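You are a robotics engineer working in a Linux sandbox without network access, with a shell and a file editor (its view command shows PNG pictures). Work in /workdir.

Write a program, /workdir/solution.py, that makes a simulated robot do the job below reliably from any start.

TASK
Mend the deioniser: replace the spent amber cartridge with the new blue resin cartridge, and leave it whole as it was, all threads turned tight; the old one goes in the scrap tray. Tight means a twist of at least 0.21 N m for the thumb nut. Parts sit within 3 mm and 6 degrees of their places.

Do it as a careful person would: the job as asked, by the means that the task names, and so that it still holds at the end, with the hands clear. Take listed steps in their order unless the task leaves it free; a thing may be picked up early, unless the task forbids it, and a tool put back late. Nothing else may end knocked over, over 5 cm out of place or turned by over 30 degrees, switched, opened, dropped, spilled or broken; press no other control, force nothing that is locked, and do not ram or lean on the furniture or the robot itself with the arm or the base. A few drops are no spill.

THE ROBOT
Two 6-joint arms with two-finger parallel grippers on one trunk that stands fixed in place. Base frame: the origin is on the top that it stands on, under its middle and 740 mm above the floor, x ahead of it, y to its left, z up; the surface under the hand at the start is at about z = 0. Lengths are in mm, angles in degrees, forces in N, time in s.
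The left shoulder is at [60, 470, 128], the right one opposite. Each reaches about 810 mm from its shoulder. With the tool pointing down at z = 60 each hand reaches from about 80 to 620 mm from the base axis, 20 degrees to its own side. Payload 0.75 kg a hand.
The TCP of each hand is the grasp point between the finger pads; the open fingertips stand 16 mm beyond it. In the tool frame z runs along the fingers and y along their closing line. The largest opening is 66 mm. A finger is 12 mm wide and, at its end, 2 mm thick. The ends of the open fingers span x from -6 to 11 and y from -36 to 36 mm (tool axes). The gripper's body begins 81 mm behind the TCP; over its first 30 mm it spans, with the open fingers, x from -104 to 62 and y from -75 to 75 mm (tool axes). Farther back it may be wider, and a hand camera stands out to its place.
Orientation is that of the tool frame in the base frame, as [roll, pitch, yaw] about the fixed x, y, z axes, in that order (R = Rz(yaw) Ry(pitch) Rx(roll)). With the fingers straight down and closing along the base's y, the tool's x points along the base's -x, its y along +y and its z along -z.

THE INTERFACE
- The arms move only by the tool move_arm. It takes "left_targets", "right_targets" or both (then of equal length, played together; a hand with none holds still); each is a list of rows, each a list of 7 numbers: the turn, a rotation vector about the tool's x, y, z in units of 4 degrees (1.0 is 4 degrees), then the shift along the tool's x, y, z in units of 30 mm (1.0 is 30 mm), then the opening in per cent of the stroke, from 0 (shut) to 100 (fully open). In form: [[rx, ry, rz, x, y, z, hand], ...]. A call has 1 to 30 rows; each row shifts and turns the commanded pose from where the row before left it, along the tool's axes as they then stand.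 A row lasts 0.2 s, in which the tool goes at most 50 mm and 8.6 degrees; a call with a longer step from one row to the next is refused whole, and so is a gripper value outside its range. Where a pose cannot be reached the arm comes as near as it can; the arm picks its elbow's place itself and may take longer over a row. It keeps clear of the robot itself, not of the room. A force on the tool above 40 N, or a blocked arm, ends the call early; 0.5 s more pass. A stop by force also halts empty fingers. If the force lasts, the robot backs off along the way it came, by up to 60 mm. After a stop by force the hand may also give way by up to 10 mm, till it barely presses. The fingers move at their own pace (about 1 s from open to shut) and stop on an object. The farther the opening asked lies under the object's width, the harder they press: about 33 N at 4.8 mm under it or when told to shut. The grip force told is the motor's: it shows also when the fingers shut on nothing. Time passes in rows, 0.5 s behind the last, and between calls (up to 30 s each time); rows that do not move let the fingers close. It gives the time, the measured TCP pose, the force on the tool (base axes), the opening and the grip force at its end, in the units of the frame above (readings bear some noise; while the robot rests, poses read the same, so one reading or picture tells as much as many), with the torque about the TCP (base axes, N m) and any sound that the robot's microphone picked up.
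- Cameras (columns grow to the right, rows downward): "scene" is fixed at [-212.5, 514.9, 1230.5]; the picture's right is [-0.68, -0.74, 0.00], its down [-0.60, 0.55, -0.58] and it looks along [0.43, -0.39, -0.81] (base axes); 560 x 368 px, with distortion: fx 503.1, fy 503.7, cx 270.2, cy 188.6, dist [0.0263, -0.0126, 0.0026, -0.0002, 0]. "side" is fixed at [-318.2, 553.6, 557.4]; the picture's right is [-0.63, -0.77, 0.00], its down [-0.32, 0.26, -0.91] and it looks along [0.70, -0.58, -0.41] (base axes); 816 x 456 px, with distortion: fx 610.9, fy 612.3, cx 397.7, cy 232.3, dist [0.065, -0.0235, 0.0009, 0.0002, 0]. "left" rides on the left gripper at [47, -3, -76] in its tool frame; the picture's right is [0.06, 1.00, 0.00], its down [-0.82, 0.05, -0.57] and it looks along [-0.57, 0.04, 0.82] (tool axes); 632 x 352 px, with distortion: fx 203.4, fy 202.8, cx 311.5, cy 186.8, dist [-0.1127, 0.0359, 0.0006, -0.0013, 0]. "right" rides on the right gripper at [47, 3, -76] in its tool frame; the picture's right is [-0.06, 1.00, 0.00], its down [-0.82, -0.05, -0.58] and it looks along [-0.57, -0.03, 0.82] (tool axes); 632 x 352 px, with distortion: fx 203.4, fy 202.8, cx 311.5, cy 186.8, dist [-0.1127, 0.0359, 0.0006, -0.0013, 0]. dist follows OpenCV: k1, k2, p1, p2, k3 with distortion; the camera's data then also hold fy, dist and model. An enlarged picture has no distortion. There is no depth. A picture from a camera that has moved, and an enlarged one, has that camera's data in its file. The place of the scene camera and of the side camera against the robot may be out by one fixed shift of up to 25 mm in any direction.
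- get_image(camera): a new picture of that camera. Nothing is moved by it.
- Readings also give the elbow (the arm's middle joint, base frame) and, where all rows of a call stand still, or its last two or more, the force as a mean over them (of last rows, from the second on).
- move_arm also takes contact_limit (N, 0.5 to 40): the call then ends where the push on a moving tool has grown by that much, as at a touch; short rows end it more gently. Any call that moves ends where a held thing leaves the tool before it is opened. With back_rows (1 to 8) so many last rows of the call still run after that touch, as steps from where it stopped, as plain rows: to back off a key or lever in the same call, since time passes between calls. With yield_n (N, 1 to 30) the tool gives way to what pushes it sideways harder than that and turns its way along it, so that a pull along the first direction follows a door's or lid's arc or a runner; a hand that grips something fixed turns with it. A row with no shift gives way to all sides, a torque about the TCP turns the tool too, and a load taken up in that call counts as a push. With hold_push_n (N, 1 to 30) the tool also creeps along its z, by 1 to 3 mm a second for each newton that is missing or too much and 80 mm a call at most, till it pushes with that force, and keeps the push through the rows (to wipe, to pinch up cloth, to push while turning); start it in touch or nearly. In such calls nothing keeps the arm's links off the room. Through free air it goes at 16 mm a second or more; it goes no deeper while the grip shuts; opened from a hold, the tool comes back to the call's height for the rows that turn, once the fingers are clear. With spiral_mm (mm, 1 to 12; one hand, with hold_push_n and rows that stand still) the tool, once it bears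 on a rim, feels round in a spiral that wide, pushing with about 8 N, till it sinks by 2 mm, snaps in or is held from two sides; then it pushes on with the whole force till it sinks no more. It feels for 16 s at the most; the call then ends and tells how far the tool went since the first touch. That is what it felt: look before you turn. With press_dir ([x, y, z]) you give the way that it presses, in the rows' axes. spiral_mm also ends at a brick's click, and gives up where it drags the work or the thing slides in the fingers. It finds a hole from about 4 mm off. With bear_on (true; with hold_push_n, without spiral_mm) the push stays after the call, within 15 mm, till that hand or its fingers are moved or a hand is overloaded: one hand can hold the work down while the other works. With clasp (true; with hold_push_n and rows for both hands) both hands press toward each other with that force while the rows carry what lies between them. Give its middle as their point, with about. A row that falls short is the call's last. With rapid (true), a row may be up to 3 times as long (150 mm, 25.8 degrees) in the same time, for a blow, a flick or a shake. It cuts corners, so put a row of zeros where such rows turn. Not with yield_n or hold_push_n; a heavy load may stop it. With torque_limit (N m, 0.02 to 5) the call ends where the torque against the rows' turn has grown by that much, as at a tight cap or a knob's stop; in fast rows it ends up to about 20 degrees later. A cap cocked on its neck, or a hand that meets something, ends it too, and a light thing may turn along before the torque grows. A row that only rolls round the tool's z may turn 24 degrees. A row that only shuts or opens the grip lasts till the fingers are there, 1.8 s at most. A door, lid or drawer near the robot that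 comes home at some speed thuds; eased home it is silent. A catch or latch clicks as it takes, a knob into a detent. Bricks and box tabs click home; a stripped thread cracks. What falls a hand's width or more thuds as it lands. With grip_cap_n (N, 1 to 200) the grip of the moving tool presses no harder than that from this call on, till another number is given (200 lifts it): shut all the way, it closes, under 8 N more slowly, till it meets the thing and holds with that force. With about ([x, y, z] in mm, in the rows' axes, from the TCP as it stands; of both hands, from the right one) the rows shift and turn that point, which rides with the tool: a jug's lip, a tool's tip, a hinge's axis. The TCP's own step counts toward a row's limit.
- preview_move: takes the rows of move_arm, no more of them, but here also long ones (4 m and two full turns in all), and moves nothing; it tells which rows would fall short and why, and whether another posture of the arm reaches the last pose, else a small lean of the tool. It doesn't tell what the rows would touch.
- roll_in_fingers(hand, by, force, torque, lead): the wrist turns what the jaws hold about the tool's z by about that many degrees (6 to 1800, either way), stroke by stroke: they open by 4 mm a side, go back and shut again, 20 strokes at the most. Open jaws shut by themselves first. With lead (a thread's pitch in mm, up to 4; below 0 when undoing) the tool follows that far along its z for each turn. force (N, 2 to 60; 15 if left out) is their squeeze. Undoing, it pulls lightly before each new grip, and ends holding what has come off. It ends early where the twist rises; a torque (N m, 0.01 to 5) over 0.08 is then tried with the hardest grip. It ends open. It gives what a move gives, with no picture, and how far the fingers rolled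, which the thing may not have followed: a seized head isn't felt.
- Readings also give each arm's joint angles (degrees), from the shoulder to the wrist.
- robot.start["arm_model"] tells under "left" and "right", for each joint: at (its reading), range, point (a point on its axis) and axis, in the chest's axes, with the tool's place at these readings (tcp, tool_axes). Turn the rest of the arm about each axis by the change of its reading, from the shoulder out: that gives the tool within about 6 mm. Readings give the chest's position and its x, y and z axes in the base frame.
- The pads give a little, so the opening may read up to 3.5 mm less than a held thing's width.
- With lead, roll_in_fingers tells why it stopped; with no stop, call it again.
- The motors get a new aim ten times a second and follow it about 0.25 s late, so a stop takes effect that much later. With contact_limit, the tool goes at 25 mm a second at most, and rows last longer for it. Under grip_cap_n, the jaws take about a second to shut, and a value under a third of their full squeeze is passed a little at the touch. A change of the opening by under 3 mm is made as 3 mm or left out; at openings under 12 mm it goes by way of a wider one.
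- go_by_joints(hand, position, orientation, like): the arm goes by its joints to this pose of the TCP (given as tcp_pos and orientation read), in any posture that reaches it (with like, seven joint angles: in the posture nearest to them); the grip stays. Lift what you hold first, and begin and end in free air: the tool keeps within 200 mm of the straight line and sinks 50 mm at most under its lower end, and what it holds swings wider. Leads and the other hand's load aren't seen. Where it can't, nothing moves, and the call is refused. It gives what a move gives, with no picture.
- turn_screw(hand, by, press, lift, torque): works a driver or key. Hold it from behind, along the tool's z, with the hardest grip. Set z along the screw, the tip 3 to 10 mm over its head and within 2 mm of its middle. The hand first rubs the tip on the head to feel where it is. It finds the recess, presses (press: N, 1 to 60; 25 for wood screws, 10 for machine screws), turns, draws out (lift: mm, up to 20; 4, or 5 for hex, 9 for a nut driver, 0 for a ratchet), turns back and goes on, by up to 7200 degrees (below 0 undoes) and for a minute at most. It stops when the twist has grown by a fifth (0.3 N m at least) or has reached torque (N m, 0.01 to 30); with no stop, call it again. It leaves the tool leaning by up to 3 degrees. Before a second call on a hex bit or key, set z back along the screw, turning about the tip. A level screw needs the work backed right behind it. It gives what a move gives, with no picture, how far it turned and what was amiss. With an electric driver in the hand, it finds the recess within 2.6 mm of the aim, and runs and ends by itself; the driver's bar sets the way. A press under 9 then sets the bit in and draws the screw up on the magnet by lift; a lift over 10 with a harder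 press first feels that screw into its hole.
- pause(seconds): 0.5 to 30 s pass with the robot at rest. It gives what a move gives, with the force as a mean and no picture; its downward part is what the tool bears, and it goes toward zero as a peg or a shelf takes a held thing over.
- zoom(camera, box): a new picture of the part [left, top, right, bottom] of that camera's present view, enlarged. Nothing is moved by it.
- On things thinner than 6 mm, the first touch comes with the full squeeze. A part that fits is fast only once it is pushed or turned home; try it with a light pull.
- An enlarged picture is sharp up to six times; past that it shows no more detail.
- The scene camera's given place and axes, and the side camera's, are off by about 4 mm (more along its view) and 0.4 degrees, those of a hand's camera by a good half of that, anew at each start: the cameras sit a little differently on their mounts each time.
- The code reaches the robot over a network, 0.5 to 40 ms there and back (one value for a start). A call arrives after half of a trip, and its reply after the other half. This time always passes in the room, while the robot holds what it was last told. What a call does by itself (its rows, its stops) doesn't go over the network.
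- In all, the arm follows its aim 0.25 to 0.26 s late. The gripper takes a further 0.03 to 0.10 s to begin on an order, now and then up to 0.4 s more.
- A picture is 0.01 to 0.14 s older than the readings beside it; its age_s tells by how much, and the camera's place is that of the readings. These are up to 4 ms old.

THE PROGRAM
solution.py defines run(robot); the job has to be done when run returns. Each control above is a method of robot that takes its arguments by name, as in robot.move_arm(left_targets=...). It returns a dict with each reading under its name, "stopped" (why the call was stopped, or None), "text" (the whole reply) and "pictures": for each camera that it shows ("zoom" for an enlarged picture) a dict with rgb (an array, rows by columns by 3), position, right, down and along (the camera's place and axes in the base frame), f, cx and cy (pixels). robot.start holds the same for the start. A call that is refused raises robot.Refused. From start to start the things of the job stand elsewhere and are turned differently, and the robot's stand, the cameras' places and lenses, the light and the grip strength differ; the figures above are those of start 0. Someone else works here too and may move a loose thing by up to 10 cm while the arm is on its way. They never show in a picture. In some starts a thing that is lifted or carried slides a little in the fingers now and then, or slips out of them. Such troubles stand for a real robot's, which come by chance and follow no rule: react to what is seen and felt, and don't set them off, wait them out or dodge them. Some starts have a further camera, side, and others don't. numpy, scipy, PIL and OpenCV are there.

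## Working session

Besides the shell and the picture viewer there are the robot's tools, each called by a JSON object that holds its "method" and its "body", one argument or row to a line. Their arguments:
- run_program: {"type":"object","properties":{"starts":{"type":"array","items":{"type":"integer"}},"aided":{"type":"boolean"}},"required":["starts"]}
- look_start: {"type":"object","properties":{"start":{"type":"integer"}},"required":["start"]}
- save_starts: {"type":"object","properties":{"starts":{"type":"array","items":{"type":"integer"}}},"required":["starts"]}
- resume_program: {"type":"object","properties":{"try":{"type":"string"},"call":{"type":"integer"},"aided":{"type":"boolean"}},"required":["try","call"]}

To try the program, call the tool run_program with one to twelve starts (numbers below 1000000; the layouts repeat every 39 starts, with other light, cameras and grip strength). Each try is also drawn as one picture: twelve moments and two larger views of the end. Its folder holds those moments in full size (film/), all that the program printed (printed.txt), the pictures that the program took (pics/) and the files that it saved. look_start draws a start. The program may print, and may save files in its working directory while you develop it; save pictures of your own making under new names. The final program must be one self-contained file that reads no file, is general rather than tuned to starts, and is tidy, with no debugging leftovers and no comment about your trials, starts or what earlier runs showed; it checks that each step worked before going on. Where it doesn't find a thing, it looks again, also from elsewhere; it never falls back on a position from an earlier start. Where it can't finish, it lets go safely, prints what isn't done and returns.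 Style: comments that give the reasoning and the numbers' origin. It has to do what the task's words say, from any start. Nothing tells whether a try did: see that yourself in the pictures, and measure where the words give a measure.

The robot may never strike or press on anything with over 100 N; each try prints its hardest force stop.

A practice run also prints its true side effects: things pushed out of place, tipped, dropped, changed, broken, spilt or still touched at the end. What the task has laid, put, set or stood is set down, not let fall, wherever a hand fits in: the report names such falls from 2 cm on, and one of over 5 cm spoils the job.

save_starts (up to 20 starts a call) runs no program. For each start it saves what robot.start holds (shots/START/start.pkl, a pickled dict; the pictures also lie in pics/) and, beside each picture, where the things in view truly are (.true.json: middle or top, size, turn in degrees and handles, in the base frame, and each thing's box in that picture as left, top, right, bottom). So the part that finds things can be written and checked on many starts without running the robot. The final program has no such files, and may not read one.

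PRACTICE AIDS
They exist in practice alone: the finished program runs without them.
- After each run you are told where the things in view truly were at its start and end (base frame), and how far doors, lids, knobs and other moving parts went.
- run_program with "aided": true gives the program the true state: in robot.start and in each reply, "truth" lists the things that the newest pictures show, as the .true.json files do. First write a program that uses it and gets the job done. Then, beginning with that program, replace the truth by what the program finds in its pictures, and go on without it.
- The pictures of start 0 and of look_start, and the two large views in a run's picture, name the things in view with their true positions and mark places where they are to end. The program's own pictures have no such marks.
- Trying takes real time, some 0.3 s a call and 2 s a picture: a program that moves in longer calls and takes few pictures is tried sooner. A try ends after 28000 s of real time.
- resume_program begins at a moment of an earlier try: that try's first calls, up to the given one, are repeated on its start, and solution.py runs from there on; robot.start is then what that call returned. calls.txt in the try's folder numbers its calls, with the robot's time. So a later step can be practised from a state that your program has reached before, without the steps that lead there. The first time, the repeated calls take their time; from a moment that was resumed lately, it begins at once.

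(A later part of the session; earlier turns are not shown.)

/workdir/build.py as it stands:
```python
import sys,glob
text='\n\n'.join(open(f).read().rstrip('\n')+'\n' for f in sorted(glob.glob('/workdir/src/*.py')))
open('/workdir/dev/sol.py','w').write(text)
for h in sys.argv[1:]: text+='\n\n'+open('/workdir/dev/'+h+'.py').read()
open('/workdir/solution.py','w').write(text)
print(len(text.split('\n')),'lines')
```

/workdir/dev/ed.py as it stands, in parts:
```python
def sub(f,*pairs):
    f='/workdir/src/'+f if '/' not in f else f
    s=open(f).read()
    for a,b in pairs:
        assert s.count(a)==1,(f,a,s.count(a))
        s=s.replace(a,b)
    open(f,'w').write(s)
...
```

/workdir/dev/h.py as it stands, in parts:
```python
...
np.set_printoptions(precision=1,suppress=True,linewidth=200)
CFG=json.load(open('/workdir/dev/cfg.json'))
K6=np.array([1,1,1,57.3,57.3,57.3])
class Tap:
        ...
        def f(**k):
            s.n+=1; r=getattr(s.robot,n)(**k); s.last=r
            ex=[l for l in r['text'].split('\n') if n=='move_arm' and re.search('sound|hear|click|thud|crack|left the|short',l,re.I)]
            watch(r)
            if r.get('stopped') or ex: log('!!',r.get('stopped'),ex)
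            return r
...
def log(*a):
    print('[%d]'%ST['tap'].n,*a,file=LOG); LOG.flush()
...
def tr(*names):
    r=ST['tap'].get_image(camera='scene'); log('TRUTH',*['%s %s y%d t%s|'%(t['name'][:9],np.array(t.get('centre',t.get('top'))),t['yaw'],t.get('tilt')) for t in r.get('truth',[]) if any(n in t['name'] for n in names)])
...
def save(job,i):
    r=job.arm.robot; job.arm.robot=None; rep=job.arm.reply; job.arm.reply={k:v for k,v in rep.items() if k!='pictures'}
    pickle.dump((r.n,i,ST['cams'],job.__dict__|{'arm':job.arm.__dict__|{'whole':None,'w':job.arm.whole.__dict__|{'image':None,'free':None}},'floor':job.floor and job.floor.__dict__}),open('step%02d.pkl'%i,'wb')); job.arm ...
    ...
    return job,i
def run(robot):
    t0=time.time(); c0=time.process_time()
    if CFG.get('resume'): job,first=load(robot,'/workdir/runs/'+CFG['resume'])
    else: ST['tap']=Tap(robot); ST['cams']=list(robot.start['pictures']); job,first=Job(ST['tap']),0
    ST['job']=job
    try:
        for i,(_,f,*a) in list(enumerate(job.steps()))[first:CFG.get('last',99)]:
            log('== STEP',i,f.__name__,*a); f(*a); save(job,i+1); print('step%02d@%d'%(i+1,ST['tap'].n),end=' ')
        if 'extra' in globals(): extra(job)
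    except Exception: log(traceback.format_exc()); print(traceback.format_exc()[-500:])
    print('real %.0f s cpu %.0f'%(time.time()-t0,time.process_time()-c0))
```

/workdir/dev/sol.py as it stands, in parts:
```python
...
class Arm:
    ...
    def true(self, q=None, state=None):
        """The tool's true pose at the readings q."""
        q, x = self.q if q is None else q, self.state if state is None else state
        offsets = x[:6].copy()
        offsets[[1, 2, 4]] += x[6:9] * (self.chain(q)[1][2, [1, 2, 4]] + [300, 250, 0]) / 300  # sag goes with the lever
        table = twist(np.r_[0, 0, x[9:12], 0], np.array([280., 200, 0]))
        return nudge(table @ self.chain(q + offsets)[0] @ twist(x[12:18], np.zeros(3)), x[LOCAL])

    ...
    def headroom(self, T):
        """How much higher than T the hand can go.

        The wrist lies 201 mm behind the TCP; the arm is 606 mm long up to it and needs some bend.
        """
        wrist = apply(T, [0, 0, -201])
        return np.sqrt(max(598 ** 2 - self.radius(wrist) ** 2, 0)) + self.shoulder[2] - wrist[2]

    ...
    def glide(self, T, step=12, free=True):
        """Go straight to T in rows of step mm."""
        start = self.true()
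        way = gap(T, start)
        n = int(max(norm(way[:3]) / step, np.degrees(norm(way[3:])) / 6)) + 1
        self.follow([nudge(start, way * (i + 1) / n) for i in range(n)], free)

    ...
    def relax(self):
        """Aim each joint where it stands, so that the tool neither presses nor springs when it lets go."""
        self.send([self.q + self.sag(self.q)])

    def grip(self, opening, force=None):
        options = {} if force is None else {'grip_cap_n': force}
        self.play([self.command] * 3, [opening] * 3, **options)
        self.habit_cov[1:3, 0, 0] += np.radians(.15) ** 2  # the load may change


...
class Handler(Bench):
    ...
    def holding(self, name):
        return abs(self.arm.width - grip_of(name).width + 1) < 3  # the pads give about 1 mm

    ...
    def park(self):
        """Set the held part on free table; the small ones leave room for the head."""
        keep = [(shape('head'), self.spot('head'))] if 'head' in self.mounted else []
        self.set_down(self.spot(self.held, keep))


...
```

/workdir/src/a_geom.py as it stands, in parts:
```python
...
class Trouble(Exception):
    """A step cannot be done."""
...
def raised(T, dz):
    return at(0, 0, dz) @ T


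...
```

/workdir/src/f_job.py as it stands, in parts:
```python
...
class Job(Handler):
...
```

```bash
cd /workdir && cat src/b_vis.py src/b_wfind.py; cat dev/lv.sh dev/ed.py
```

```text
# ---------------------------------------------------------------- seeing

# Brightness, red against green, yellow against blue.
OPPONENT = np.array([[.33, .33, .33], [1, -1, 0], [.5, .5, -1]])
# One finger as two convex pieces, in tool axes, y counted from its pad: (x, z, (y, y)).
FINGER = [np.array([(x, y, z) for x, z, ys in piece for y in ys], float) for piece in (
    [(8.6, 17.1, (0, 2)), (-1.2, 17.1, (0, 2)), (19, -36, (5, 26)), (19, -55, (6, 26)), (-27, -53, (6.5, 24))],
    [(19, -36, (6, 24)), (27, -42, (6, 25)), (30, -62, (6, 26)), (-27, -53, (6.5, 24)), (-30, -70, (7, 24)),
     (19, -72, (6, 24))])]
# The outline of a fingertip against the table, from its outer flank round to its inner one.
FINGERTIP = np.array([(15, 16.3, -15), (8.6, 1.9, 17.1), (8, -.07, 17.1), (-1.15, -.14, 17.05), (-12.6, 3.06, -14.4)])


class View:
    """A picture with its camera."""

    def __init__(self, picture, grey=None):
        rgb = np.asarray(picture['rgb'], float)
        self.size = np.array(rgb.shape[1::-1])
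        axes = np.c_[picture['right'], picture['down'], picture['along']]
        self.pose = frame(Rotation.from_matrix(axes).as_matrix(), picture['position'])
        self.f = np.array([picture['f'], picture.get('fy', picture['f'])])
        self.centre = np.array([picture['cx'], picture['cy']])
        self.lens = np.array(picture.get('dist', [0] * 5), float)
        if grey is None:  # most of what is bright and has no colour is table
            pixels = rgb.reshape(-1, 3)[::7]
            level = pixels.mean(1)
            plain = (np.ptp(pixels, axis=1) < .25 * level) & (level > np.percentile(level, 55))
            grey = np.median(pixels[plain] if plain.any() else pixels, 0)
        self.grey, self.zoom = grey, 1
        self.image = cv2.GaussianBlur((rgb / grey @ OPPONENT.T).astype(np.float32), (0, 0), .7)
        self.free = np.ones(rgb.shape[:2], np.uint8)

    def project(self, points):
        c = apply(inv(self.pose), points)
        x, y = (np.clip(c[..., i] / np.maximum(c[..., 2], 1e-3), -2.5, 2.5) for i in (0, 1))
        k1, k2, p1, p2, k3 = self.lens
        r = x * x + y * y
        g = 1 + r * (k1 + r * (k2 + r * k3))
        bent = np.stack([x * g + 2 * p1 * x * y + p2 * (r + 2 * x * x), y * g + p1 * (r + 2 * y * y) + 2 * p2 * x * y], -1)
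        return bent * self.f + self.centre

    def hide_fingers(self, width):
        """Mask the fingers; the pose must be that in the tool frame."""
        for side, piece in itertools.product((-1, 1), FINGER):
            P = (piece + [0, width / 2, 0]) * [1, side, 1]
            P = np.concatenate([P[:, None] * t + P * (1 - t) for t in (.15, .3, .5)]).reshape(-1, 3)  # the lens bends edges
            cv2.fillConvexPoly(self.free, cv2.convexHull(np.round(self.project(P)).astype(np.int32)), 0)
        side = 2 * int(.012 * self.f[0]) + 3  # about 1 mm more at the fingertips
        self.free = cv2.erode(self.free, np.ones((side, side), np.uint8))

    def sample(self, uv):
        uv = uv.astype(np.float32)
        return cv2.remap(self.image, uv[..., 0], uv[..., 1], cv2.INTER_LINEAR, borderMode=cv2.BORDER_REPLICATE)

    def sees(self, uv, border=3):
        inside = ((uv > border) & (uv < self.size - 1 - border)).all(-1)
        uv = np.clip(uv, 0, self.size - 1).astype(int)
        return inside & (self.free[uv[..., 1], uv[..., 0]] > 0)


def cast(parts, eye, points):
    """Range and colour of what a ray from eye towards each point meets first."""
    rays = unit(points - eye)
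    nearest, colours = np.full(len(points), np.inf), np.tile(TABLE, (len(points), 1))
    for solids, T in parts:
        origin, d = apply(inv(T), eye), rays @ T[:3, :3]
        d = np.where(abs(d) < 1e-9, 1e-9, d)
        for form, centre, half, colour in solids:
            o = origin - centre
            near, far = np.sort([(-half - o) / d, (half - o) / d], 0)
            if form == 'can':
                a, b = (d[:, :2] ** 2).sum(1), d[:, :2] @ o[:2]
                square = b * b - a * (o[:2] @ o[:2] - half[0] ** 2)
                root = np.sqrt(np.maximum(square, 0))
                wall, leave = (-b - root) / a, np.where(square > 0, (-b + root) / a, -1)
            else:
                wall, leave = near[:, :2].max(1), far[:, :2].min(1)
            t = np.maximum(wall, near[:, 2])
            hit = (t < np.minimum(leave, far[:, 2])) & (t > 0) & (t < nearest)
            nearest[hit] = t[hit]
            colours[hit] = colour * np.where(wall[hit] > near[hit, 2], .8, 1)[:, None]  # walls get less light
    return nearest, colours


def outline(solid, eye, step):
    """Points on a solid's edges and silhouette, and the edge's direction at each."""
    form, centre, half, _ = solid
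    points, ways, lines = [], [], []
    if form == 'can':
        a = np.linspace(0, 2 * np.pi, int(np.clip(2 * np.pi * half[0] / step, 12, 72)), endpoint=False)
        for z in (-1, 1):
            points.append(half * np.c_[np.cos(a), np.sin(a), 0 * a + z])
            ways.append(np.c_[-np.sin(a), np.cos(a), 0 * a])
        o = eye - centre
        if norm(o[:2]) > 1.05 * half[0]:
            for a in np.arctan2(o[1], o[0]) + np.array([-1, 1]) * np.arccos(half[0] / norm(o[:2])):
                lines.append([half * [np.cos(a), np.sin(a), z] for z in (-1, 1)])
    else:
        for k, a, b in itertools.product(range(3), (-1, 1), (-1, 1)):
            lines.append([half * np.roll([end, a, b], k) for end in (-1, 1)])
    for a, b in lines:
        n = int(min(norm(b - a) / step, 60))
        points.append(a + (b - a) * (np.arange(n)[:, None] + .5) / max(n, 1))
        ways.append(np.tile(unit(b - a), (n, 1)))
    return np.concatenate(points) + centre, np.concatenate(ways)


def part_edges(view, parts, others):
    """The edges of parts that the view should show: points, ways along and across, and the step in colour.

    The last array marks edges that the light may turn either way: weak ones, and those of metal and of holes.
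    """
    eye = view.pose[:3, 3]
    P, along, either = [], [], []
    for solids, T in parts:
        local = apply(inv(T), eye)
        for solid in solids:
            points, ways = outline(solid, local, 5 * norm(local - solid[1]) / view.f[0])  # every 5 px
            P.append(apply(T, points))
            along.append(ways @ T[:3, :3].T)
            either.append([any(solid[3] is colour for colour in (BRASS, STEEL, HOLE))] * len(points))
    P, along, either = map(np.concatenate, (P, along, either))
    keep = view.sees(view.project(P)) & ((P - eye) @ view.pose[:3, 2] > 15)
    P, along, either = P[keep], along[keep], either[keep]
    reach, across = norm(P - eye, axis=1), unit(np.cross(along, P - eye))
    wide = 2.5 * reach[:, None] / view.f[0]  # an edge with another within 2.5 px is too blurred to use
    ranges, colours = cast(parts + others, eye, np.concatenate([P + o * across for o in (-wide, -.2, .2, wide)]))
    ranges, colours = ranges.reshape(4, -1), colours.reshape(4, -1, 3) @ OPPONENT.T
    before, step, behind = np.diff(colours, axis=0)
    size = norm(step, axis=1)
    keep = (ranges[1:3].max(0) > reach - 1) & (size > .09) & (norm(before, axis=1) + norm(behind, axis=1) < size / 2)
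    return P[keep], along[keep], across[keep], step[keep], (either | (size < .45))[keep]


def finger_edges(view, motion):
    """The same for the two fingertips, which are dark against the table."""
    P, along, inner = [], [], []
    for side in (-1, 1):
        corners = (FINGERTIP + [0, view.width / 2, 0]) * [1, side, 1]
        for a, b, t in ((1, 0, np.linspace(.05, .9, 20)), (2, 3, np.linspace(.2, .8, 6)), (3, 4, np.linspace(.05, .95, 20))):
            P.append(corners[a] + np.outer(t, corners[b] - corners[a]))
            along.append(np.tile(unit(corners[b] - corners[a]), (len(t), 1)))
            inner.append(np.tile([2, side * (view.width / 2 + 4), 2], (len(t), 1)))
    P, inner = apply(motion, np.concatenate(P)), apply(motion, np.concatenate(inner))
    along = np.concatenate(along) @ motion[:3, :3].T
    across = unit(np.cross(along, P - view.pose[:3, 3]))
    across *= np.sign(((P - inner) * across).sum(1))[:, None]
    keep = view.sees(view.project(P))
    return P[keep], along[keep], across[keep], np.tile([.6, 0, 0], (keep.sum(), 1)), np.zeros(keep.sum(), bool)


def match(view, P, along, across, step, either, reach):
    """Search up to reach px across each edge for its step in colour: normals, offsets and weights."""
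    uv = view.project(P)
    tangent = unit(view.project(P + .1 * along) - uv)
    normal = tangent[:, ::-1] * [1, -1]
    normal *= np.sign(((view.project(P + .1 * across) - uv) * normal).sum(1))[:, None]
    offsets = np.arange(-reach - 2, reach + 3.)
    line = uv[:, None] + offsets[:, None] * normal[:, None]
    colours = sum(view.sample(line + k * tangent[:, None]) for k in (-1.5, 0, 1.5)) / 3
    change = (colours[:, 2:] - colours[:, :-2]) / 2 * view.sees(line[:, 1:-1], 1)[..., None]
    slope = np.where(either[:, None], norm(change, axis=2), np.einsum('ijk,ik->ij', change, unit(step)))
    size, middle = np.where(either, .3, norm(step, axis=1)), slope[:, 1:-1]
    peaks = (middle >= slope[:, :-2]) & (middle > slope[:, 2:])
    merit = np.minimum(middle / (.02 + .1 * size[:, None]), 1.3) * peaks * np.exp(-.7 * (offsets[2:-2] / reach) ** 2)
    best = merit.argmax(1)
    a, b, c = (slope[np.arange(len(P)), best + k] for k in range(3))
    found = (merit.max(1) > 0) & (b > .008 + .035 * size)  # well above the grain
    offset = offsets[best + 2] + .5 * (a - c) / np.minimum(a - 2 * b + c, -1e-6)
    return normal, np.where(found, offset, 0), found * np.clip(b / .07, 0, 1)


class Fit:
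    """The small motion about centre that lays edges(view, motion) on the pictures.

    prior is that motion's covariance beforehand, cov afterwards; score is the share of the edge points
    that the pictures bear out. The search narrows from pass to pass and drops what does not agree.
    Reaches and offsets are in pixels of the picture as it is before any enlarging. The outline may look
    larger or smaller by swell mm; blur does that to a small part, and it must not be taken for range.
    """

    def __init__(self, views, edges, centre, prior, reaches, swell=.01):
        self.step, self.cov, self.score, self.count = np.zeros(6), prior, 0, 0
        self.motion, stiffness = np.eye(4), np.pad(inv(prior), (0, 1))
        stiffness[6, 6] = swell ** -2
        for reach in reaches:
            rows = []
            for view in views:
                P, *rest = edges(view, self.motion)
                if len(P):
                    normal, offset, weight = match(view, P, *rest, round(reach * view.zoom))
                    G = np.stack([((view.project(P + .05 * e) - view.project(P)) * normal).sum(1) / .05 for e in np.eye(3)], 1)
                    out = P - apply(self.motion, centre)
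                    grow = (G * out).sum(1) / norm(out, axis=1).mean()
                    rows.append(np.c_[np.c_[G, np.cross(out, G), grow, offset] / view.zoom, weight])
            if not rows:
                self.score = self.count = 0
                return
            rows = np.concatenate(rows)
            J, offset, weight, d = rows[:, :7], rows[:, 7], rows[:, 8], np.zeros(7)
            for scale in np.geomspace(reach, max(.6, reach / 4), 5):
                w = weight / (1 + ((offset - J @ d) / scale) ** 2) ** 2 / (1.4 + scale) ** 2
                H = J.T @ (J * w[:, None]) + stiffness
                d = solve(H, J.T @ (w * offset) - stiffness[:, :6] @ self.step)
            self.step = np.r_[self.step[:3] + d[:3], rotvec(rotation(d[3:6]) @ rotation(self.step[3:]))]
            agree = (weight > 0) & (abs(offset - J @ d) < 1.1)
            self.motion, self.cov, self.score, self.count = twist(self.step, centre), inv(H)[:6, :6], agree.mean(), agree.sum()


def fit_parts(views, parts, others, centre, prior, reaches, swell=.01):
    return Fit(views, lambda view, motion: part_edges(view, [(solids, motion @ T) for solids, T in parts], others),
               centre, prior, reaches, swell)


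def spread(shift, degrees, T=np.eye(4)):
    """Covariance of a small motion, from standard deviations along and about the axes of T."""
    B = np.kron(np.eye(2), T[:3, :3]) * np.r_[shift, np.radians(degrees)]
    return B @ B.T


# ---------------------------------------------------------------- searching

def overhead(view, z, centre, radius, cell):
    """The picture laid on the level plane at z: the grid's points, their colours and which are in sight."""
    steps = np.arange(-radius, radius + cell / 2, cell)
    grid = np.stack(np.meshgrid(steps + centre[0], steps + centre[1], [z], indexing='ij'), -1)[:, :, 0]
    uv = view.project(grid)
    return grid, view.sample(uv), view.sees(uv)


def likeness(colours, colour):
    """1 where the colour is the same, falling to 0; brightness counts little, since shade changes it."""
    wanted, level = OPPONENT @ colour, np.maximum(colours[..., 0], .05)
    hue = norm(colours[..., 1:] / level[..., None] - wanted[1:] / wanted[0], axis=-1)
    return np.exp(-(hue / (.07 + .4 * norm(wanted[1:] / wanted[0]))) ** 2 - (np.log(level / wanted[0]) / .55) ** 2)


def patches(view, parts, others, centre, radius, count):
    """The best few poses on the table at which the biggest solid of each part covers a patch of its colour."""
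    marks = [(max(solids, key=lambda solid: solid[2].prod()), T) for solids, T in parts]
    cell = np.clip(marks[0][0][2][1] / 6, 1.5, 4)
    span = int(max(half[:2].max() + norm(T[:2, 3]) for (_, _, half, _), T in marks) / cell) + 4
    steps = cell * np.arange(-span, span + 1)
    yaws, responses = range(0, 180, 5 if marks[0][0][0] == 'box' or marks[1:] else 180), 0
    for solid, T in marks:
        z, colour = apply(T, solid[1])[2], solid[3]
        grid, colours, seen = overhead(view, z, centre, radius, cell)
        if colour is STEEL:  # steel mirrors the table's grey, so only its edges tell
            like = np.minimum(np.hypot(*np.gradient(colours[..., 0])) / .08, 1)
        else:
            like = likeness(colours, colour)
        seen &= like > .1
        if others:
            seen[seen] = np.isinf(cast(others, view.pose[:3, 3], grid[seen])[0])
        like *= seen
        plan = np.stack(np.meshgrid(steps, steps, [z], indexing='ij'), -1)[:, :, 0]
        d = [distance(plan, [([solid], at(0, 0, 0, yaw) @ T)]) for yaw in yaws]
        kernels = [(k < 0) / (k < 0).sum() - (abs(k / cell - 1.5) < 1.5) / (abs(k / cell - 1.5) < 1.5).sum() for k in d]
        responses = responses + np.array([cv2.filter2D(like.astype(np.float32), -1, kernel) for kernel in kernels])
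    response = responses.max(0)
    for _ in range(count):
        i, j = np.unravel_index(response.argmax(), response.shape)
        if response[i, j] < .05:
            return
        yield at(*grid[i, j, :2], 0, yaws[responses[:, i, j].argmax()])
        response[norm(grid - grid[i, j], axis=-1) < 2 * marks[0][0][2][1]] = 0


class Floor:
    """A map of the table in front of the arm: how far each spot is from anything that is not known."""
    CENTRE, RADIUS, CELL = (300, 190), 400, 4

    def __init__(self, views, known):
        bare = False
        for view in views:
            level, eye = np.maximum(view.image[..., 0], .05), view.pose[:3, 3]
            slope = np.hypot(*np.gradient(cv2.GaussianBlur(np.log(level), (0, 0), .8)))
            plain = (slope < .022) & (norm(view.image[..., 1:], axis=-1) < .1 * level) & (level > .5)  # shadows are soft
            self.grid, _, seen = overhead(view, 0, self.CENTRE, self.RADIUS, self.CELL)
            plain = cv2.remap(plain.astype(np.float32), view.project(self.grid).astype(np.float32), None, cv2.INTER_LINEAR) > .5
            plain &= seen & (norm((self.grid - eye)[..., :2], axis=-1) < .9 * eye[2])  # a flat view blurs too much
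            # Plain faces of things are small; only a stretch that is plain 44 mm across counts as table.
            disc = cv2.getStructuringElement(cv2.MORPH_ELLIPSE, (11, 11))
            bare = bare | cv2.morphologyEx(plain.astype(np.uint8), cv2.MORPH_OPEN, disc)
        bare |= distance(self.grid + [0, 0, 10], known) < 20
        _, labels, stats, _ = cv2.connectedComponentsWithStats(bare)
        bare &= stats[labels, cv2.CC_STAT_AREA] * self.CELL ** 2 > 100 ** 2
        self.field = self.CELL * (cv2.distanceTransform(bare, cv2.DIST_L2, 3) - cv2.distanceTransform(1 - bare, cv2.DIST_L2, 3))

    def room(self, points):
        """The distance from what is not known, below 0 over it."""
        i = np.clip(np.round((points[..., :2] - self.grid[0, 0, :2]) / self.CELL).astype(int), 0, len(self.grid) - 1)
        return self.field[i[..., 0], i[..., 1]]
#!/bin/bash
# lv.sh run from to [exclude-regex]
awk -v a=$2 -v b=$3 '{n=substr($1,2)+0; if ($1 ~ /^\[/) on=(n>=a && n<=b); if(on) print}' /workdir/runs/$1/log.txt | sed 's/  */ /g; s/\[ /[/g; s/ \]/]/g; s/-0\. /0 /g; s/\. / /g; s/\.\]/]/g' | grep -Ev "${4:-^$}" | cut -c1-170
def sub(f,*pairs):
    f='/workdir/src/'+f if '/' not in f else f
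    s=open(f).read()
    for a,b in pairs:
        assert s.count(a)==1,(f,a,s.count(a))
        s=s.replace(a,b)
    open(f,'w').write(s)
def between(f,a,b,new):
    f='/workdir/src/'+f if '/' not in f else f
    s=open(f).read(); i=s.index(a); j=s.index(b,i+1) if b else len(s)
    open(f,'w').write(s[:i]+new+s[j:])
```

```bash
cd /workdir && cat > /tmp/e1.py <<'EOF'
import sys; sys.path.insert(0,'/workdir/dev')
from ed import *
s=open('/workdir/src/f_job.py').read().rstrip('\n')+'''

    def attempt(self, text, step, *args):
        """Do a step, up to four times; each step takes up its work where it finds it."""
        for count in range(4):
            try:
                if count:
                    self.recover(count > 1)
                step(*args)
                return True
            except (Trouble, self.arm.robot.Refused) as trouble:
                print(f'Trying to {text}: {trouble}.')
        return False

    def recover(self, afresh):
        """Get the hand free after a failure. Look for a lost part; set a held one down to take it afresh."""
        arm, name = self.arm, self.held
        arm.relax()
        if name and not self.holding(name):
            raise Trouble('lost')
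        if not name:
            arm.grip(min(66, arm.width + 18))
        arm.glide(raised(arm.true(), min(45, arm.headroom(arm.true()))), 5, free=False)
        if name and afresh and name != 'seal':
            self.park()


def run(robot):
    job = Job(robot)
    steps = job.steps()
    while steps and job.attempt(*steps[0]):
        steps.pop(0)
    if steps:
        print('Not done: ' + '; '.join(text for text, *_ in steps) + '.')
    else:
        print('The deioniser is mended.')
'''
open('/workdir/src/f_job.py','w').write(s)
sub('/workdir/dev/h.py',("""        for i,(_,f,*a) in list(enumerate(job.steps()))[first:CFG.get('last',99)]:
            log('== STEP',i,f.__name__,*a); f(*a); save(job,i+1); print('step%02d@%d'%(i+1,ST['tap'].n),end=' ')""",
"""        for i,(text,f,*a) in list(enumerate(job.steps()))[first:CFG.get('last',99)]:
            log('== STEP',i,f.__name__,*a)
            def g(*a):
                try: f(*a)
                except Exception: log('XX',traceback.format_exc()[-900:]); dump(job); raise
            if not job.attempt(text,g,*a): print('FAILED',text); break
            save(job,i+1); print('%d@%d'%(i+1,ST['tap'].n),end=' ')"""),
("def run(robot):","""def dump(job):
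    ST['dumps']=ST.get('dumps',0)+1; save(job,100+ST['dumps']); tr('')
def run(robot):"""))
EOF
python /tmp/e1.py && echo '{"draw":0}' > dev/cfg.json && python build.py h
```

```text
1566 lines
```

{"method": "run_program", "body": {
  "starts": [5,16,10,19],
  "aided": true
}}

```text
start 5: the program ran to its end; ended at 980 s after 759 calls; force stops 0; side effects: none; picture: runs/037_start5/film.png
truly, at the start (base frame, mm): deioniser base middle [193.0, 173.0, 67.0], turned -30.0 degrees; carbon cartridge middle [143.0, 202.0, 64.0], turned -30.0 degrees; blue resin cartridge middle [414.0, 352.0, 42.0], turned 103.0 degrees; fine filter cartridge middle [243.0, 143.0, 64.0], turned -30.0 degrees; deioniser head middle [193.0, 173.0, 105.0], turned -30.0 degrees; pressure sleeve middle [107.0, 223.0, 118.0], turned -30.0 degrees; pressure sleeve middle [279.0, 122.0, 118.0], turned -30.0 degrees; thumb nut middle [107.0, 223.0, 131.0], turned -30.0 degrees; thumb nut middle [279.0, 122.0, 131.0], turned -30.0 degrees; spent amber cartridge middle [193.0, 173.0, 64.0], turned -30.0 degrees; spent tray top [402.0, -50.0, 4.0], turned -73.0 degrees; sealing ring middle [265.0, -430.0, 16.0], turned -90.0 degrees; sonde body middle [390.0, -430.0, 38.0], turned -90.0 degrees; seal rest middle [265.0, -430.0, 7.0], turned -90.0 degrees; battery middle [298.0, -305.0, 30.0], turned -90.0 degrees; battery middle [252.0, -305.0, 30.0], turned -90.0 degrees
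truly, at the end (base frame, mm): deioniser base middle [193.0, 173.0, 67.0], turned -30.0 degrees; carbon cartridge middle [143.0, 202.0, 64.0], turned -30.0 degrees; blue resin cartridge middle [193.0, 173.0, 64.0], turned 117.0 degrees; fine filter cartridge middle [243.0, 143.0, 64.0], turned -31.0 degrees; deioniser head middle [193.0, 172.0, 105.0], turned -30.0 degrees; pressure sleeve middle [107.0, 223.0, 118.0], turned -75.0 degrees; pressure sleeve middle [279.0, 123.0, 118.0], turned -25.0 degrees; thumb nut middle [107.0, 223.0, 131.0], turned -108.0 degrees; thumb nut middle [279.0, 122.0, 131.0], turned 51.0 degrees; spent amber cartridge middle [360.0, -54.0, 46.0], turned -27.0 degrees; spent tray top [402.0, -50.0, 4.0], turned -73.0 degrees; sealing ring middle [265.0, -430.0, 16.0], turned -90.0 degrees; sonde body middle [390.0, -430.0, 38.0], turned -90.0 degrees; seal rest middle [265.0, -430.0, 7.0], turned -90.0 degrees; battery middle [298.0, -305.0, 30.0], turned -90.0 degrees; battery middle [252.0, -305.0, 30.0], turned -90.0 degrees
1@20 2@115 3@217 4@239 5@261 6@288 7@336 8@370 9@408 10@440 11@472 12@508 13@612 14@715 15@757 16@759 real 830 s cpu 34

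start 16: the program ran to its end; ended at 492 s after 375 calls; force stops 0; side effects: none; picture: runs/037_start16/film.png
truly, at the start (base frame, mm): deioniser base middle [333.0, 127.0, 67.0], turned -54.0 degrees; carbon cartridge middle [300.0, 174.0, 64.0], turned -54.0 degrees; blue resin cartridge middle [340.0, 324.0, 42.0], turned -133.0 degrees; fine filter cartridge middle [367.0, 79.0, 64.0], turned -54.0 degrees; deioniser head middle [333.0, 127.0, 105.0], turned -54.0 degrees; pressure sleeve middle [275.0, 208.0, 118.0], turned -54.0 degrees; pressure sleeve middle [392.0, 45.0, 118.0], turned -54.0 degrees; thumb nut middle [275.0, 208.0, 131.0], turned -54.0 degrees; thumb nut middle [392.0, 45.0, 131.0], turned -54.0 degrees; spent amber cartridge middle [333.0, 127.0, 64.0], turned -54.0 degrees; spent tray top [408.0, -86.0, 4.0], turned -89.0 degrees; scrap tray middle [408.0, -86.0, 12.0], turned -89.0 degrees; oxygen probe middle [270.0, -285.0, 37.0], turned -90.0 degrees; turbidity probe middle [315.0, -285.0, 37.0], turned -90.0 degrees; acidity probe middle [360.0, -285.0, 37.0], turned -90.0 degrees; leaflet middle [569.0, 199.0, 133.0], turned -91.0 degrees
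truly, at the end (base frame, mm): deioniser base middle [329.0, 128.0, 67.0], turned -56.0 degrees; carbon cartridge middle [296.0, 176.0, 64.0], turned -56.0 degrees; blue resin cartridge middle [340.0, 324.0, 42.0], turned -133.0 degrees; fine filter cartridge middle [361.0, 80.0, 64.0], turned -56.0 degrees; deioniser head middle [329.0, 128.0, 105.0], turned -56.0 degrees; pressure sleeve middle [313.0, 418.0, 5.0], turned 121.0 degrees; pressure sleeve middle [385.0, 45.0, 118.0], turned -56.0 degrees; thumb nut middle [60.0, 151.0, 8.0], turned 165.0 degrees; thumb nut middle [374.0, 478.0, 8.0], turned 46.0 degrees; spent amber cartridge middle [329.0, 128.0, 64.0], turned -56.0 degrees; spent tray top [408.0, -86.0, 4.0], turned -89.0 degrees; battery middle [298.0, -355.0, 30.0], turned -90.0 degrees; battery middle [252.0, -355.0, 30.0], turned -90.0 degrees; oxygen probe middle [270.0, -285.0, 37.0], turned -90.0 degrees; turbidity probe middle [315.0, -285.0, 37.0], turned -90.0 degrees; battery stand middle [275.0, -355.0, 12.0], turned -90.0 degrees
1@21 2@114 3@219 4@242 Trying to take off the sleeve 2: the fingers do not get round the sleeve 2.
Trying to take off the sleeve 2: the fingers do not get round the sleeve 2.
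Trying to take off the sleeve 2: the fingers do not get round the sleeve 2.
Trying to take off the sleeve 2: the fingers do not get round the sleeve 2.
FAILED take off the sleeve 2
real 394 s cpu 33

start 10: the program ran to its end; ended at 601 s after 500 calls; force stops 0; side effects: none; picture: runs/037_start10/film.png
truly, at the start (base frame, mm): deioniser base middle [297.0, 137.0, 67.0], turned -131.0 degrees; carbon cartridge middle [335.0, 180.0, 64.0], turned -131.0 degrees; blue resin cartridge middle [409.0, 414.0, 42.0], turned 128.0 degrees; fine filter cartridge middle [259.0, 93.0, 64.0], turned -131.0 degrees; deioniser head middle [297.0, 137.0, 105.0], turned -131.0 degrees; pressure sleeve middle [363.0, 212.0, 118.0], turned -131.0 degrees; pressure sleeve middle [231.0, 62.0, 118.0], turned -131.0 degrees; thumb nut middle [363.0, 212.0, 131.0], turned -131.0 degrees; thumb nut middle [231.0, 62.0, 131.0], turned -131.0 degrees; spent amber cartridge middle [297.0, 137.0, 64.0], turned -131.0 degrees; spent tray top [311.0, -116.0, 4.0], turned -111.0 degrees; sonde body middle [340.0, -480.0, 38.0], turned -90.0 degrees; sealing ring middle [215.0, -480.0, 16.0], turned -90.0 degrees; battery middle [248.0, -355.0, 30.0], turned -90.0 degrees; leaflet middle [541.0, 150.0, 133.0], turned -89.0 degrees; seal rest middle [215.0, -480.0, 7.0], turned -90.0 degrees
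truly, at the end (base frame, mm): deioniser base middle [297.0, 137.0, 67.0], turned -131.0 degrees; carbon cartridge middle [335.0, 181.0, 64.0], turned -138.0 degrees; cartridge seal middle [335.0, 181.0, 95.0], turned -138.0 degrees; blue resin cartridge middle [409.0, 414.0, 42.0], turned 128.0 degrees; cartridge seal middle [408.0, 414.0, 73.0], turned -120.0 degrees; fine filter cartridge middle [258.0, 93.0, 64.0], turned -126.0 degrees; cartridge seal middle [259.0, 93.0, 95.0], turned -126.0 degrees; deioniser head middle [92.0, 152.0, 8.0], turned 105.0 degrees; pressure sleeve middle [233.0, 250.0, 5.0], turned -165.0 degrees; pressure sleeve middle [339.0, 438.0, 5.0], turned -15.0 degrees; thumb nut middle [186.0, 178.0, 8.0], turned 89.0 degrees; thumb nut middle [350.0, 321.0, 8.0], turned 165.0 degrees; spent amber cartridge middle [297.0, 137.0, 64.0], turned -131.0 degrees; spent tray top [311.0, -116.0, 4.0], turned -111.0 degrees; leaflet middle [541.0, 150.0, 133.0], turned -89.0 degrees; scrap tray middle [311.0, -116.0, 12.0], turned -111.0 degrees
1@20 2@117 3@213 4@234 5@257 6@283 7@320 Trying to stand the amber cartridge in the tray: the fingers do not get round the amber.
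Trying to stand the amber cartridge in the tray: the fingers do not get round the amber.
Trying to stand the amber cartridge in the tray: the fingers do not get round the amber.
Trying to stand the amber cartridge in the tray: the fingers do not get round the amber.
FAILED stand the amber cartridge in the tray
real 451 s cpu 32

start 19: the program ran to its end; ended at 950 s after 753 calls; force stops 0; side effects: none; picture: runs/037_start19/film.png
truly, at the start (base frame, mm): deioniser base middle [170.0, 250.0, 67.0], turned -68.0 degrees; carbon cartridge middle [149.0, 304.0, 64.0], turned -68.0 degrees; blue resin cartridge middle [328.0, 252.0, 42.0], turned -52.0 degrees; fine filter cartridge middle [191.0, 196.0, 64.0], turned -68.0 degrees; deioniser head middle [170.0, 250.0, 105.0], turned -68.0 degrees; pressure sleeve middle [133.0, 343.0, 118.0], turned -68.0 degrees; pressure sleeve middle [207.0, 157.0, 118.0], turned -68.0 degrees; thumb nut middle [133.0, 343.0, 131.0], turned -68.0 degrees; thumb nut middle [207.0, 157.0, 131.0], turned -68.0 degrees; spent amber cartridge middle [170.0, 250.0, 64.0], turned -68.0 degrees; spent tray top [243.0, 32.0, 4.0], turned -82.0 degrees; sonde body middle [340.0, -480.0, 38.0], turned -90.0 degrees; battery middle [248.0, -355.0, 30.0], turned -90.0 degrees; sealing ring middle [215.0, -480.0, 16.0], turned -90.0 degrees; battery middle [202.0, -355.0, 30.0], turned -90.0 degrees; seal rest middle [215.0, -480.0, 7.0], turned -90.0 degrees
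truly, at the end (base frame, mm): deioniser base middle [170.0, 250.0, 67.0], turned -68.0 degrees; carbon cartridge middle [149.0, 304.0, 64.0], turned -68.0 degrees; blue resin cartridge middle [170.0, 250.0, 64.0], turned -75.0 degrees; fine filter cartridge middle [191.0, 196.0, 64.0], turned -68.0 degrees; deioniser head middle [170.0, 250.0, 105.0], turned -68.0 degrees; pressure sleeve middle [133.0, 343.0, 118.0], turned 98.0 degrees; pressure sleeve middle [207.0, 158.0, 118.0], turned 7.0 degrees; thumb nut middle [133.0, 343.0, 131.0], turned -166.0 degrees; thumb nut middle [207.0, 157.0, 130.0], turned -1.0 degrees; spent amber cartridge middle [207.0, 36.0, 46.0], turned -82.0 degrees; spent tray top [243.0, 31.0, 4.0], turned -82.0 degrees; sonde body middle [340.0, -480.0, 38.0], turned -90.0 degrees; scrap tray middle [243.0, 31.0, 12.0], turned -82.0 degrees; battery middle [248.0, -355.0, 30.0], turned -90.0 degrees; sealing ring middle [215.0, -480.0, 16.0], turned -90.0 degrees; battery middle [202.0, -355.0, 30.0], turned -90.0 degrees
1@20 2@117 3@208 4@239 5@261 6@286 7@329 8@360 9@390 10@425 11@455 12@488 13@586 14@688 15@751 16@753 real 817 s cpu 33
```

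```bash
cd /workdir; dev/lv.sh 037_start16 112 275 "roll |grip 0" | head -90; echo; dev/lv.sh 037_start10 320 350
```

```text
[114] == STEP 2 take_off nut 2
[119] sight [-1.4 -2 2.5 0 -0.4 -0.3] sc 0.93/513
[119] ex nut 2 [-0.1 0 0 0 0 0] sc 0.98/225 
[126] settle False 6 [0.6 -0.6 -0.3] [0 0.1 0.5]
[127] plunge 18.0 of 17.4 n1 Fz -1.7 z 143.9
[154] plunge 2.0 of -2.6 n2 Fz -1.5 z 146.2
[172] plunge 5.0 of -3.2 n2 Fz 1.4 z 150.4
[197] plunge 1.9 of -2.0 n1 Fz 1.1 z 151.4
[206] plunge 5.8 of -6.0 n3 Fz -1.8 z 158.0
[208] ex nut 2 [-0.3 0 6.1 0.2 -0.1 0] sc 0.58/73 of 5 first 0.52 total [-0.3 0 -1.9]
[208] hold nut 2 [2.6 0.3 23.8] [-0.7 -1.9]
[211] ex nut 2 [0.3 0.1 2.1 -0.4 0 0] sc 0.93/117 
[211] hold nut 2 [2.5 0.5 21.7] [-0.2 -1.8]
[216] plunge 9.6 of 14.6 n4 Fz 12.5 z 22.8
[219] == STEP 3 take_off sleeve 1
[223] sight [-1.4 2.6 0 0.1 0 -0.2] sc 0.76/344
[223] ex sleeve 1 [0.3 -0.2 0 0 0 0] sc 0.98/129 
[226] settle True 2 [-0.1 0.4 0.2] [0.1 -0.3 0.3]
[227] plunge 11.4 of 12.0 n1 Fz 0.4 z 133.9
[231] ex sleeve 1 [0.2 -0.4 0 0.1 0 0] sc 0.92/95 
[233] ex sleeve 1 [0 0 0.7 0.1 0 -0] sc 0.59/70 of 4 first 0.59 total [0 0 0.7]
[233] hold sleeve 1 [3.6 0.2 20.3] [-0.5 -0.4]
[236] ex sleeve 1 [-0.1 0 -3.8 0.1 0 0] sc 0.67/84 
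[236] hold sleeve 1 [3.6 0.3 24.1] [-0.3 -0.4]
[239] plunge 6.9 of 14.2 n2 Fz 13.4 z 21.6
[242] == STEP 4 take_off sleeve 2
[246] sight [-3.2 -1.7 -0.3 0.1 0.1 -0.6] sc 0.44/183
[248] sight [-0.8 -0.5 0 -0.1 0.2 -0.2] sc 0.54/40
[248] search base [(array([348.6, 90]), 123), (array([348.9, 89.7]), -57)]
[248] sight [-0.2 -0.8 0 0 0 0] sc 0.67/62
[252] sight [-1.3 1.8 0.2 0 -0.2 -0.1] sc 0.40/235
[254] sight [0 0.9 0 0 0 -0] sc 0.59/102
[258] sight [-0.7 0.4 0.2 0 -0.2 -0.1] sc 0.42/241
[260] sight [0 0.3 0 0 0 0] sc 0.60/103
[264] sight [-1 0.3 0.2 0 -0.2 -0] sc 0.41/237
[266] sight [0 0.1 0 0 0 0] sc 0.58/98
[270] sight [-0.8 0.1 0.1 0.1 -0.2 -0] sc 0.41/232
[272] sight [-0.1 0.1 0 0 0 0] sc 0.58/101
[272] XX Traceback (most recent call last):
 File "solution.py", line 1559, in g
 try: f(*a)
 ~^^^^
 File "solution.py", line 1361, in take_off
 self.pick(name)
 ~~~~~~~~~^^^^^^
 File "solution.py", line 1116, in pick
 self.approach(name, lean)
 ~~~~~~~~~~~~~^^^^^^^^^^^^
 File "solution.py", line 1094, in approach
 raise Trouble(f'the fingers do not get round the {name}')
<run_path>.Trouble: the fingers do not get round the sleeve 2

[273] TRUTH deioniser [329 128 67] y-56 t0| carbon ca [296 176 64] y-56 t0| blue resi [340 324 42] y-133 t0| fine filt [361 80 64] y-56 t0| deioniser [329 128 105] y-56 t

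[320] ex blue [-0.3 0.1 0.1 -0.2 -0.1 0] sc 0.76/289 
[320] ex seal [0 0.9 2.9 -0.5 -0.4 0] sc 0.89/162 
[320] == STEP 7 scrap
[321] travel [249.7 -10.4 229.3] roll 0 r 516 err [0.1 -0.1 -0.9 -0.5 0.9 0.1]
[322] search tray [(array([302.5, -124.7]), 69)]
[323] travel [289.1 131.3 140.1] roll 0 r 408 err [-0.4 -1.3 -0.6 0.1 0.1 -0.2]
[326] sight [0.4 0.5 0.4 0 -0.1 -0] sc 0.86/1260
[326] ex amber [0.3 0 0 0 0 0] sc 0.89/331 
[327] settle True 0 [0.6 0.1 -1] [0.1 0 0.2]
[329] plunge 24.3 of 31.0 n2 Fz 7.4 z 91.5
[331] travel [289.7 131.7 140.1] roll 0 r 408 err [-0.1 0.1 2.1 -0.4 0.1 0.2]
[334] sight [-0.2 0.2 0.4 0 -0.1 -0] sc 0.84/1215
[334] ex amber [0 0 0 0 0 0] sc 0.91/340 
[335] settle True 0 [0.1 0.5 1.1] [-0.4 -0.3 -0.2]
[336] plunge 23.1 of 29.0 n1 Fz 7.9 z 90.6
[338] travel [289.6 131.8 140.1] roll 0 r 408 err [1 1 -0.2 0.2 -0.2 0.1]
[341] sight [0.1 0.1 0.4 0 -0.1 -0] sc 0.84/1228
[341] ex amber [0 0 0 0 0 0] sc 0.91/335 
[343] settle True 1 [-0.2 -0.4 1.7] [0.1 -0.2 -0.2]
[345] plunge 22.5 of 28.3 n2 Fz 8.1 z 90.5
[347] travel [289.6 131.9 140.1] roll 0 r 408 err [0 0.6 1.7 0.1 0 -0]
[350] sight [0.2 0.2 0.4 0 -0.1 -0] sc 0.84/1219
[350] ex amber [0 0 0 0 0 0] sc 0.93/349 
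```

```bash
cd /workdir && dev/lv.sh 037_start16 114 210 | grep -E "roll|grip|MOVED|!!|travel" | head -60; ls runs/037_start16/*.jpg | head; ls runs/037_start10/pics | sed -n '1,400p' | grep -E "^3(2[3-9]|3[0-9])" | grep png | head -20
```

```text
[116] travel [390.5 37.4 174.4] roll -137 r 544 err [0.5 3.7 -5.8 1 -0.1 1]
[129] grip 0 200 w 29.0 33.1 dev [97.3 -1.8 143.8]
[131] roll -135 q7 -1.0 M -0.09 F [1.7 -0.3 -1.8] dev [101.7 -0.7 144.3] 
[133] roll -135 q7 134.0 M -0.10 F [-1.9 2.6 3.8] dev [97.3 1.6 144.8] 
[137] grip 0 20 w 29.0 19.3 dev [96.4 -3 144.6]
[139] roll -134 q7 -0.6 M -0.11 F [4.3 -1.7 1] dev [100.8 -2.3 145] 
[141] roll -134 q7 133.6 M -0.10 F [-0.4 1.1 5.4] dev [96.2 0.5 145.6] 
[145] grip 0 20 w 28.6 18.7 dev [96.7 -3.1 144.7]
[147] roll -134 q7 -1.0 M -0.07 F [4.4 -5.9 0.3] dev [99.2 -2.4 145] 
[149] roll -134 q7 132.8 M -0.06 F [-2.8 4.6 0.7] dev [97.2 -0.9 145.3] 
[155] grip 0 20 w 28.8 19.5 dev [94.6 -5.5 146.6]
[157] roll -134 q7 -0.2 M -0.08 F [7.6 -8.2 0.6] dev [99.6 -4.1 147.1] 
[159] roll -134 q7 134.3 M -0.13 F [-1.6 1.9 3.6] dev [94.6 -1.7 147.6] 
[163] grip 0 20 w 28.6 18.5 dev [94.9 -5.5 147.3]
[165] roll -134 q7 -0.9 M -0.09 F [1.2 1.8 -3.4] dev [98.3 -4.5 147.6] 
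[167] roll -134 q7 133.1 M -0.10 F [4.6 -4.4 5.3] dev [95.1 -2.7 147.8] 
[173] grip 0 20 w 28.8 18.3 dev [93.2 -7.2 150.5]
[175] roll -134 q7 -0.5 M -0.08 F [2.7 -1 -0.6] dev [98.2 -5.7 151.2] 
[177] roll -134 q7 133.4 M -0.11 F [-1.2 1.1 5.8] dev [93.7 -3.2 151.4] 
[181] grip 0 20 w 28.6 18.7 dev [94.1 -6.6 151.4]
[183] roll -134 q7 -1.0 M -0.08 F [2.7 -2.6 -0.4] dev [97 -5.7 151.7] 
[185] roll -134 q7 133.1 M -0.08 F [2.6 -2.2 4.1] dev [94.6 -4.1 152] 
[189] grip 0 20 w 28.6 18.4 dev [94.2 -6.1 150.7]
[191] roll -134 q7 -0.7 M -0.08 F [3.6 -3.6 -0.1] dev [96.6 -5.8 150.8] 
[193] roll -134 q7 133.3 M -0.08 F [2.2 -2.1 2.8] dev [94.8 -4.6 151] 
[198] grip 0 20 w 28.6 19.5 dev [92.4 -8 151.6]
[200] roll -134 q7 0.1 M -0.05 F [7.6 -7.9 -0.2] dev [97.7 -5.9 152.7] 
[202] roll -134 q7 134.2 M -0.04 F [-2.1 5.7 -0.1] dev [93.9 -3.2 152.3] 
[210] travel [381 471.9 43.8] roll -75 r 321 err [-1.2 2.5 -1.4 1 0.3 -0.6]
runs/037_start16/f0208_exnut2.jpg
runs/037_start16/f0233_exsleeve1.jpg
runs/037_start16/f0246_sight.jpg
runs/037_start16/f0248_sight.jpg
runs/037_start16/f0252_sight.jpg
runs/037_start16/f0254_sight.jpg
runs/037_start16/f0258_sight.jpg
runs/037_start16/f0260_sight.jpg
runs/037_start16/f0264_sight.jpg
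runs/037_start16/f0266_sight.jpg
326_left.png
327_zoom.png
336_zoom.png
338_zoom.png
```

```bash
cd /workdir && ls runs/037_start10/pics | tail -100 | grep png | head -30; ls runs/037_start10/film; cat grid.py
```

```text
360_left.png
361_zoom.png
363_left.png
367_left.png
368_zoom.png
375_left.png
376_zoom.png
382_left.png
383_zoom.png
392_left.png
393_zoom.png
400_left.png
401_zoom.png
405_scene.png
410_left.png
413_left.png
414_zoom.png
423_left.png
424_zoom.png
432_left.png
433_zoom.png
439_left.png
440_zoom.png
448_left.png
449_zoom.png
456_scene.png
461_left.png
464_left.png
465_zoom.png
471_left.png
00_0s.png
01_30s.png
02_53s.png
03_89s.png
04_129s.png
05_167s.png
06_234s.png
07_292s.png
08_405s.png
09_514s.png
10_555s.png
11_601s.png
import sys,cv2,numpy as np
# grid.py out ncols cellw files...
out=sys.argv[1]; n=int(sys.argv[2]); w=int(sys.argv[3]); fs=sys.argv[4:]
ims=[]
for f in fs:
    im=cv2.imread(f); im=cv2.resize(im,(w,int(im.shape[0]*w/im.shape[1])),interpolation=cv2.INTER_AREA if w<im.shape[1] else cv2.INTER_CUBIC)
    cv2.putText(im,'/'.join(f.split('/')[-3::2])[-34:],(3,14),0,0.45,(0,0,255),1); ims.append(im)
h=max(i.shape[0] for i in ims)
ims=[np.vstack([i,np.zeros((h-i.shape[0],w,3),np.uint8)]) for i in ims]
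while len(ims)%n: ims.append(np.zeros_like(ims[0]))
cv2.imwrite(out,np.vstack([np.hstack(ims[i:i+n]) for i in range(0,len(ims),n)]))
```

```bash
cd /workdir && python grid.py v/g.png 2 700 runs/037_start16/f0246_sight.jpg runs/037_start16/f0248_sight.jpg runs/037_start10/pics/326_left.png runs/037_start10/pics/327_zoom.png runs/037_start10/film/08_405s.png runs/037_start10/film/09_514s.png
```

```text
(no output)
```

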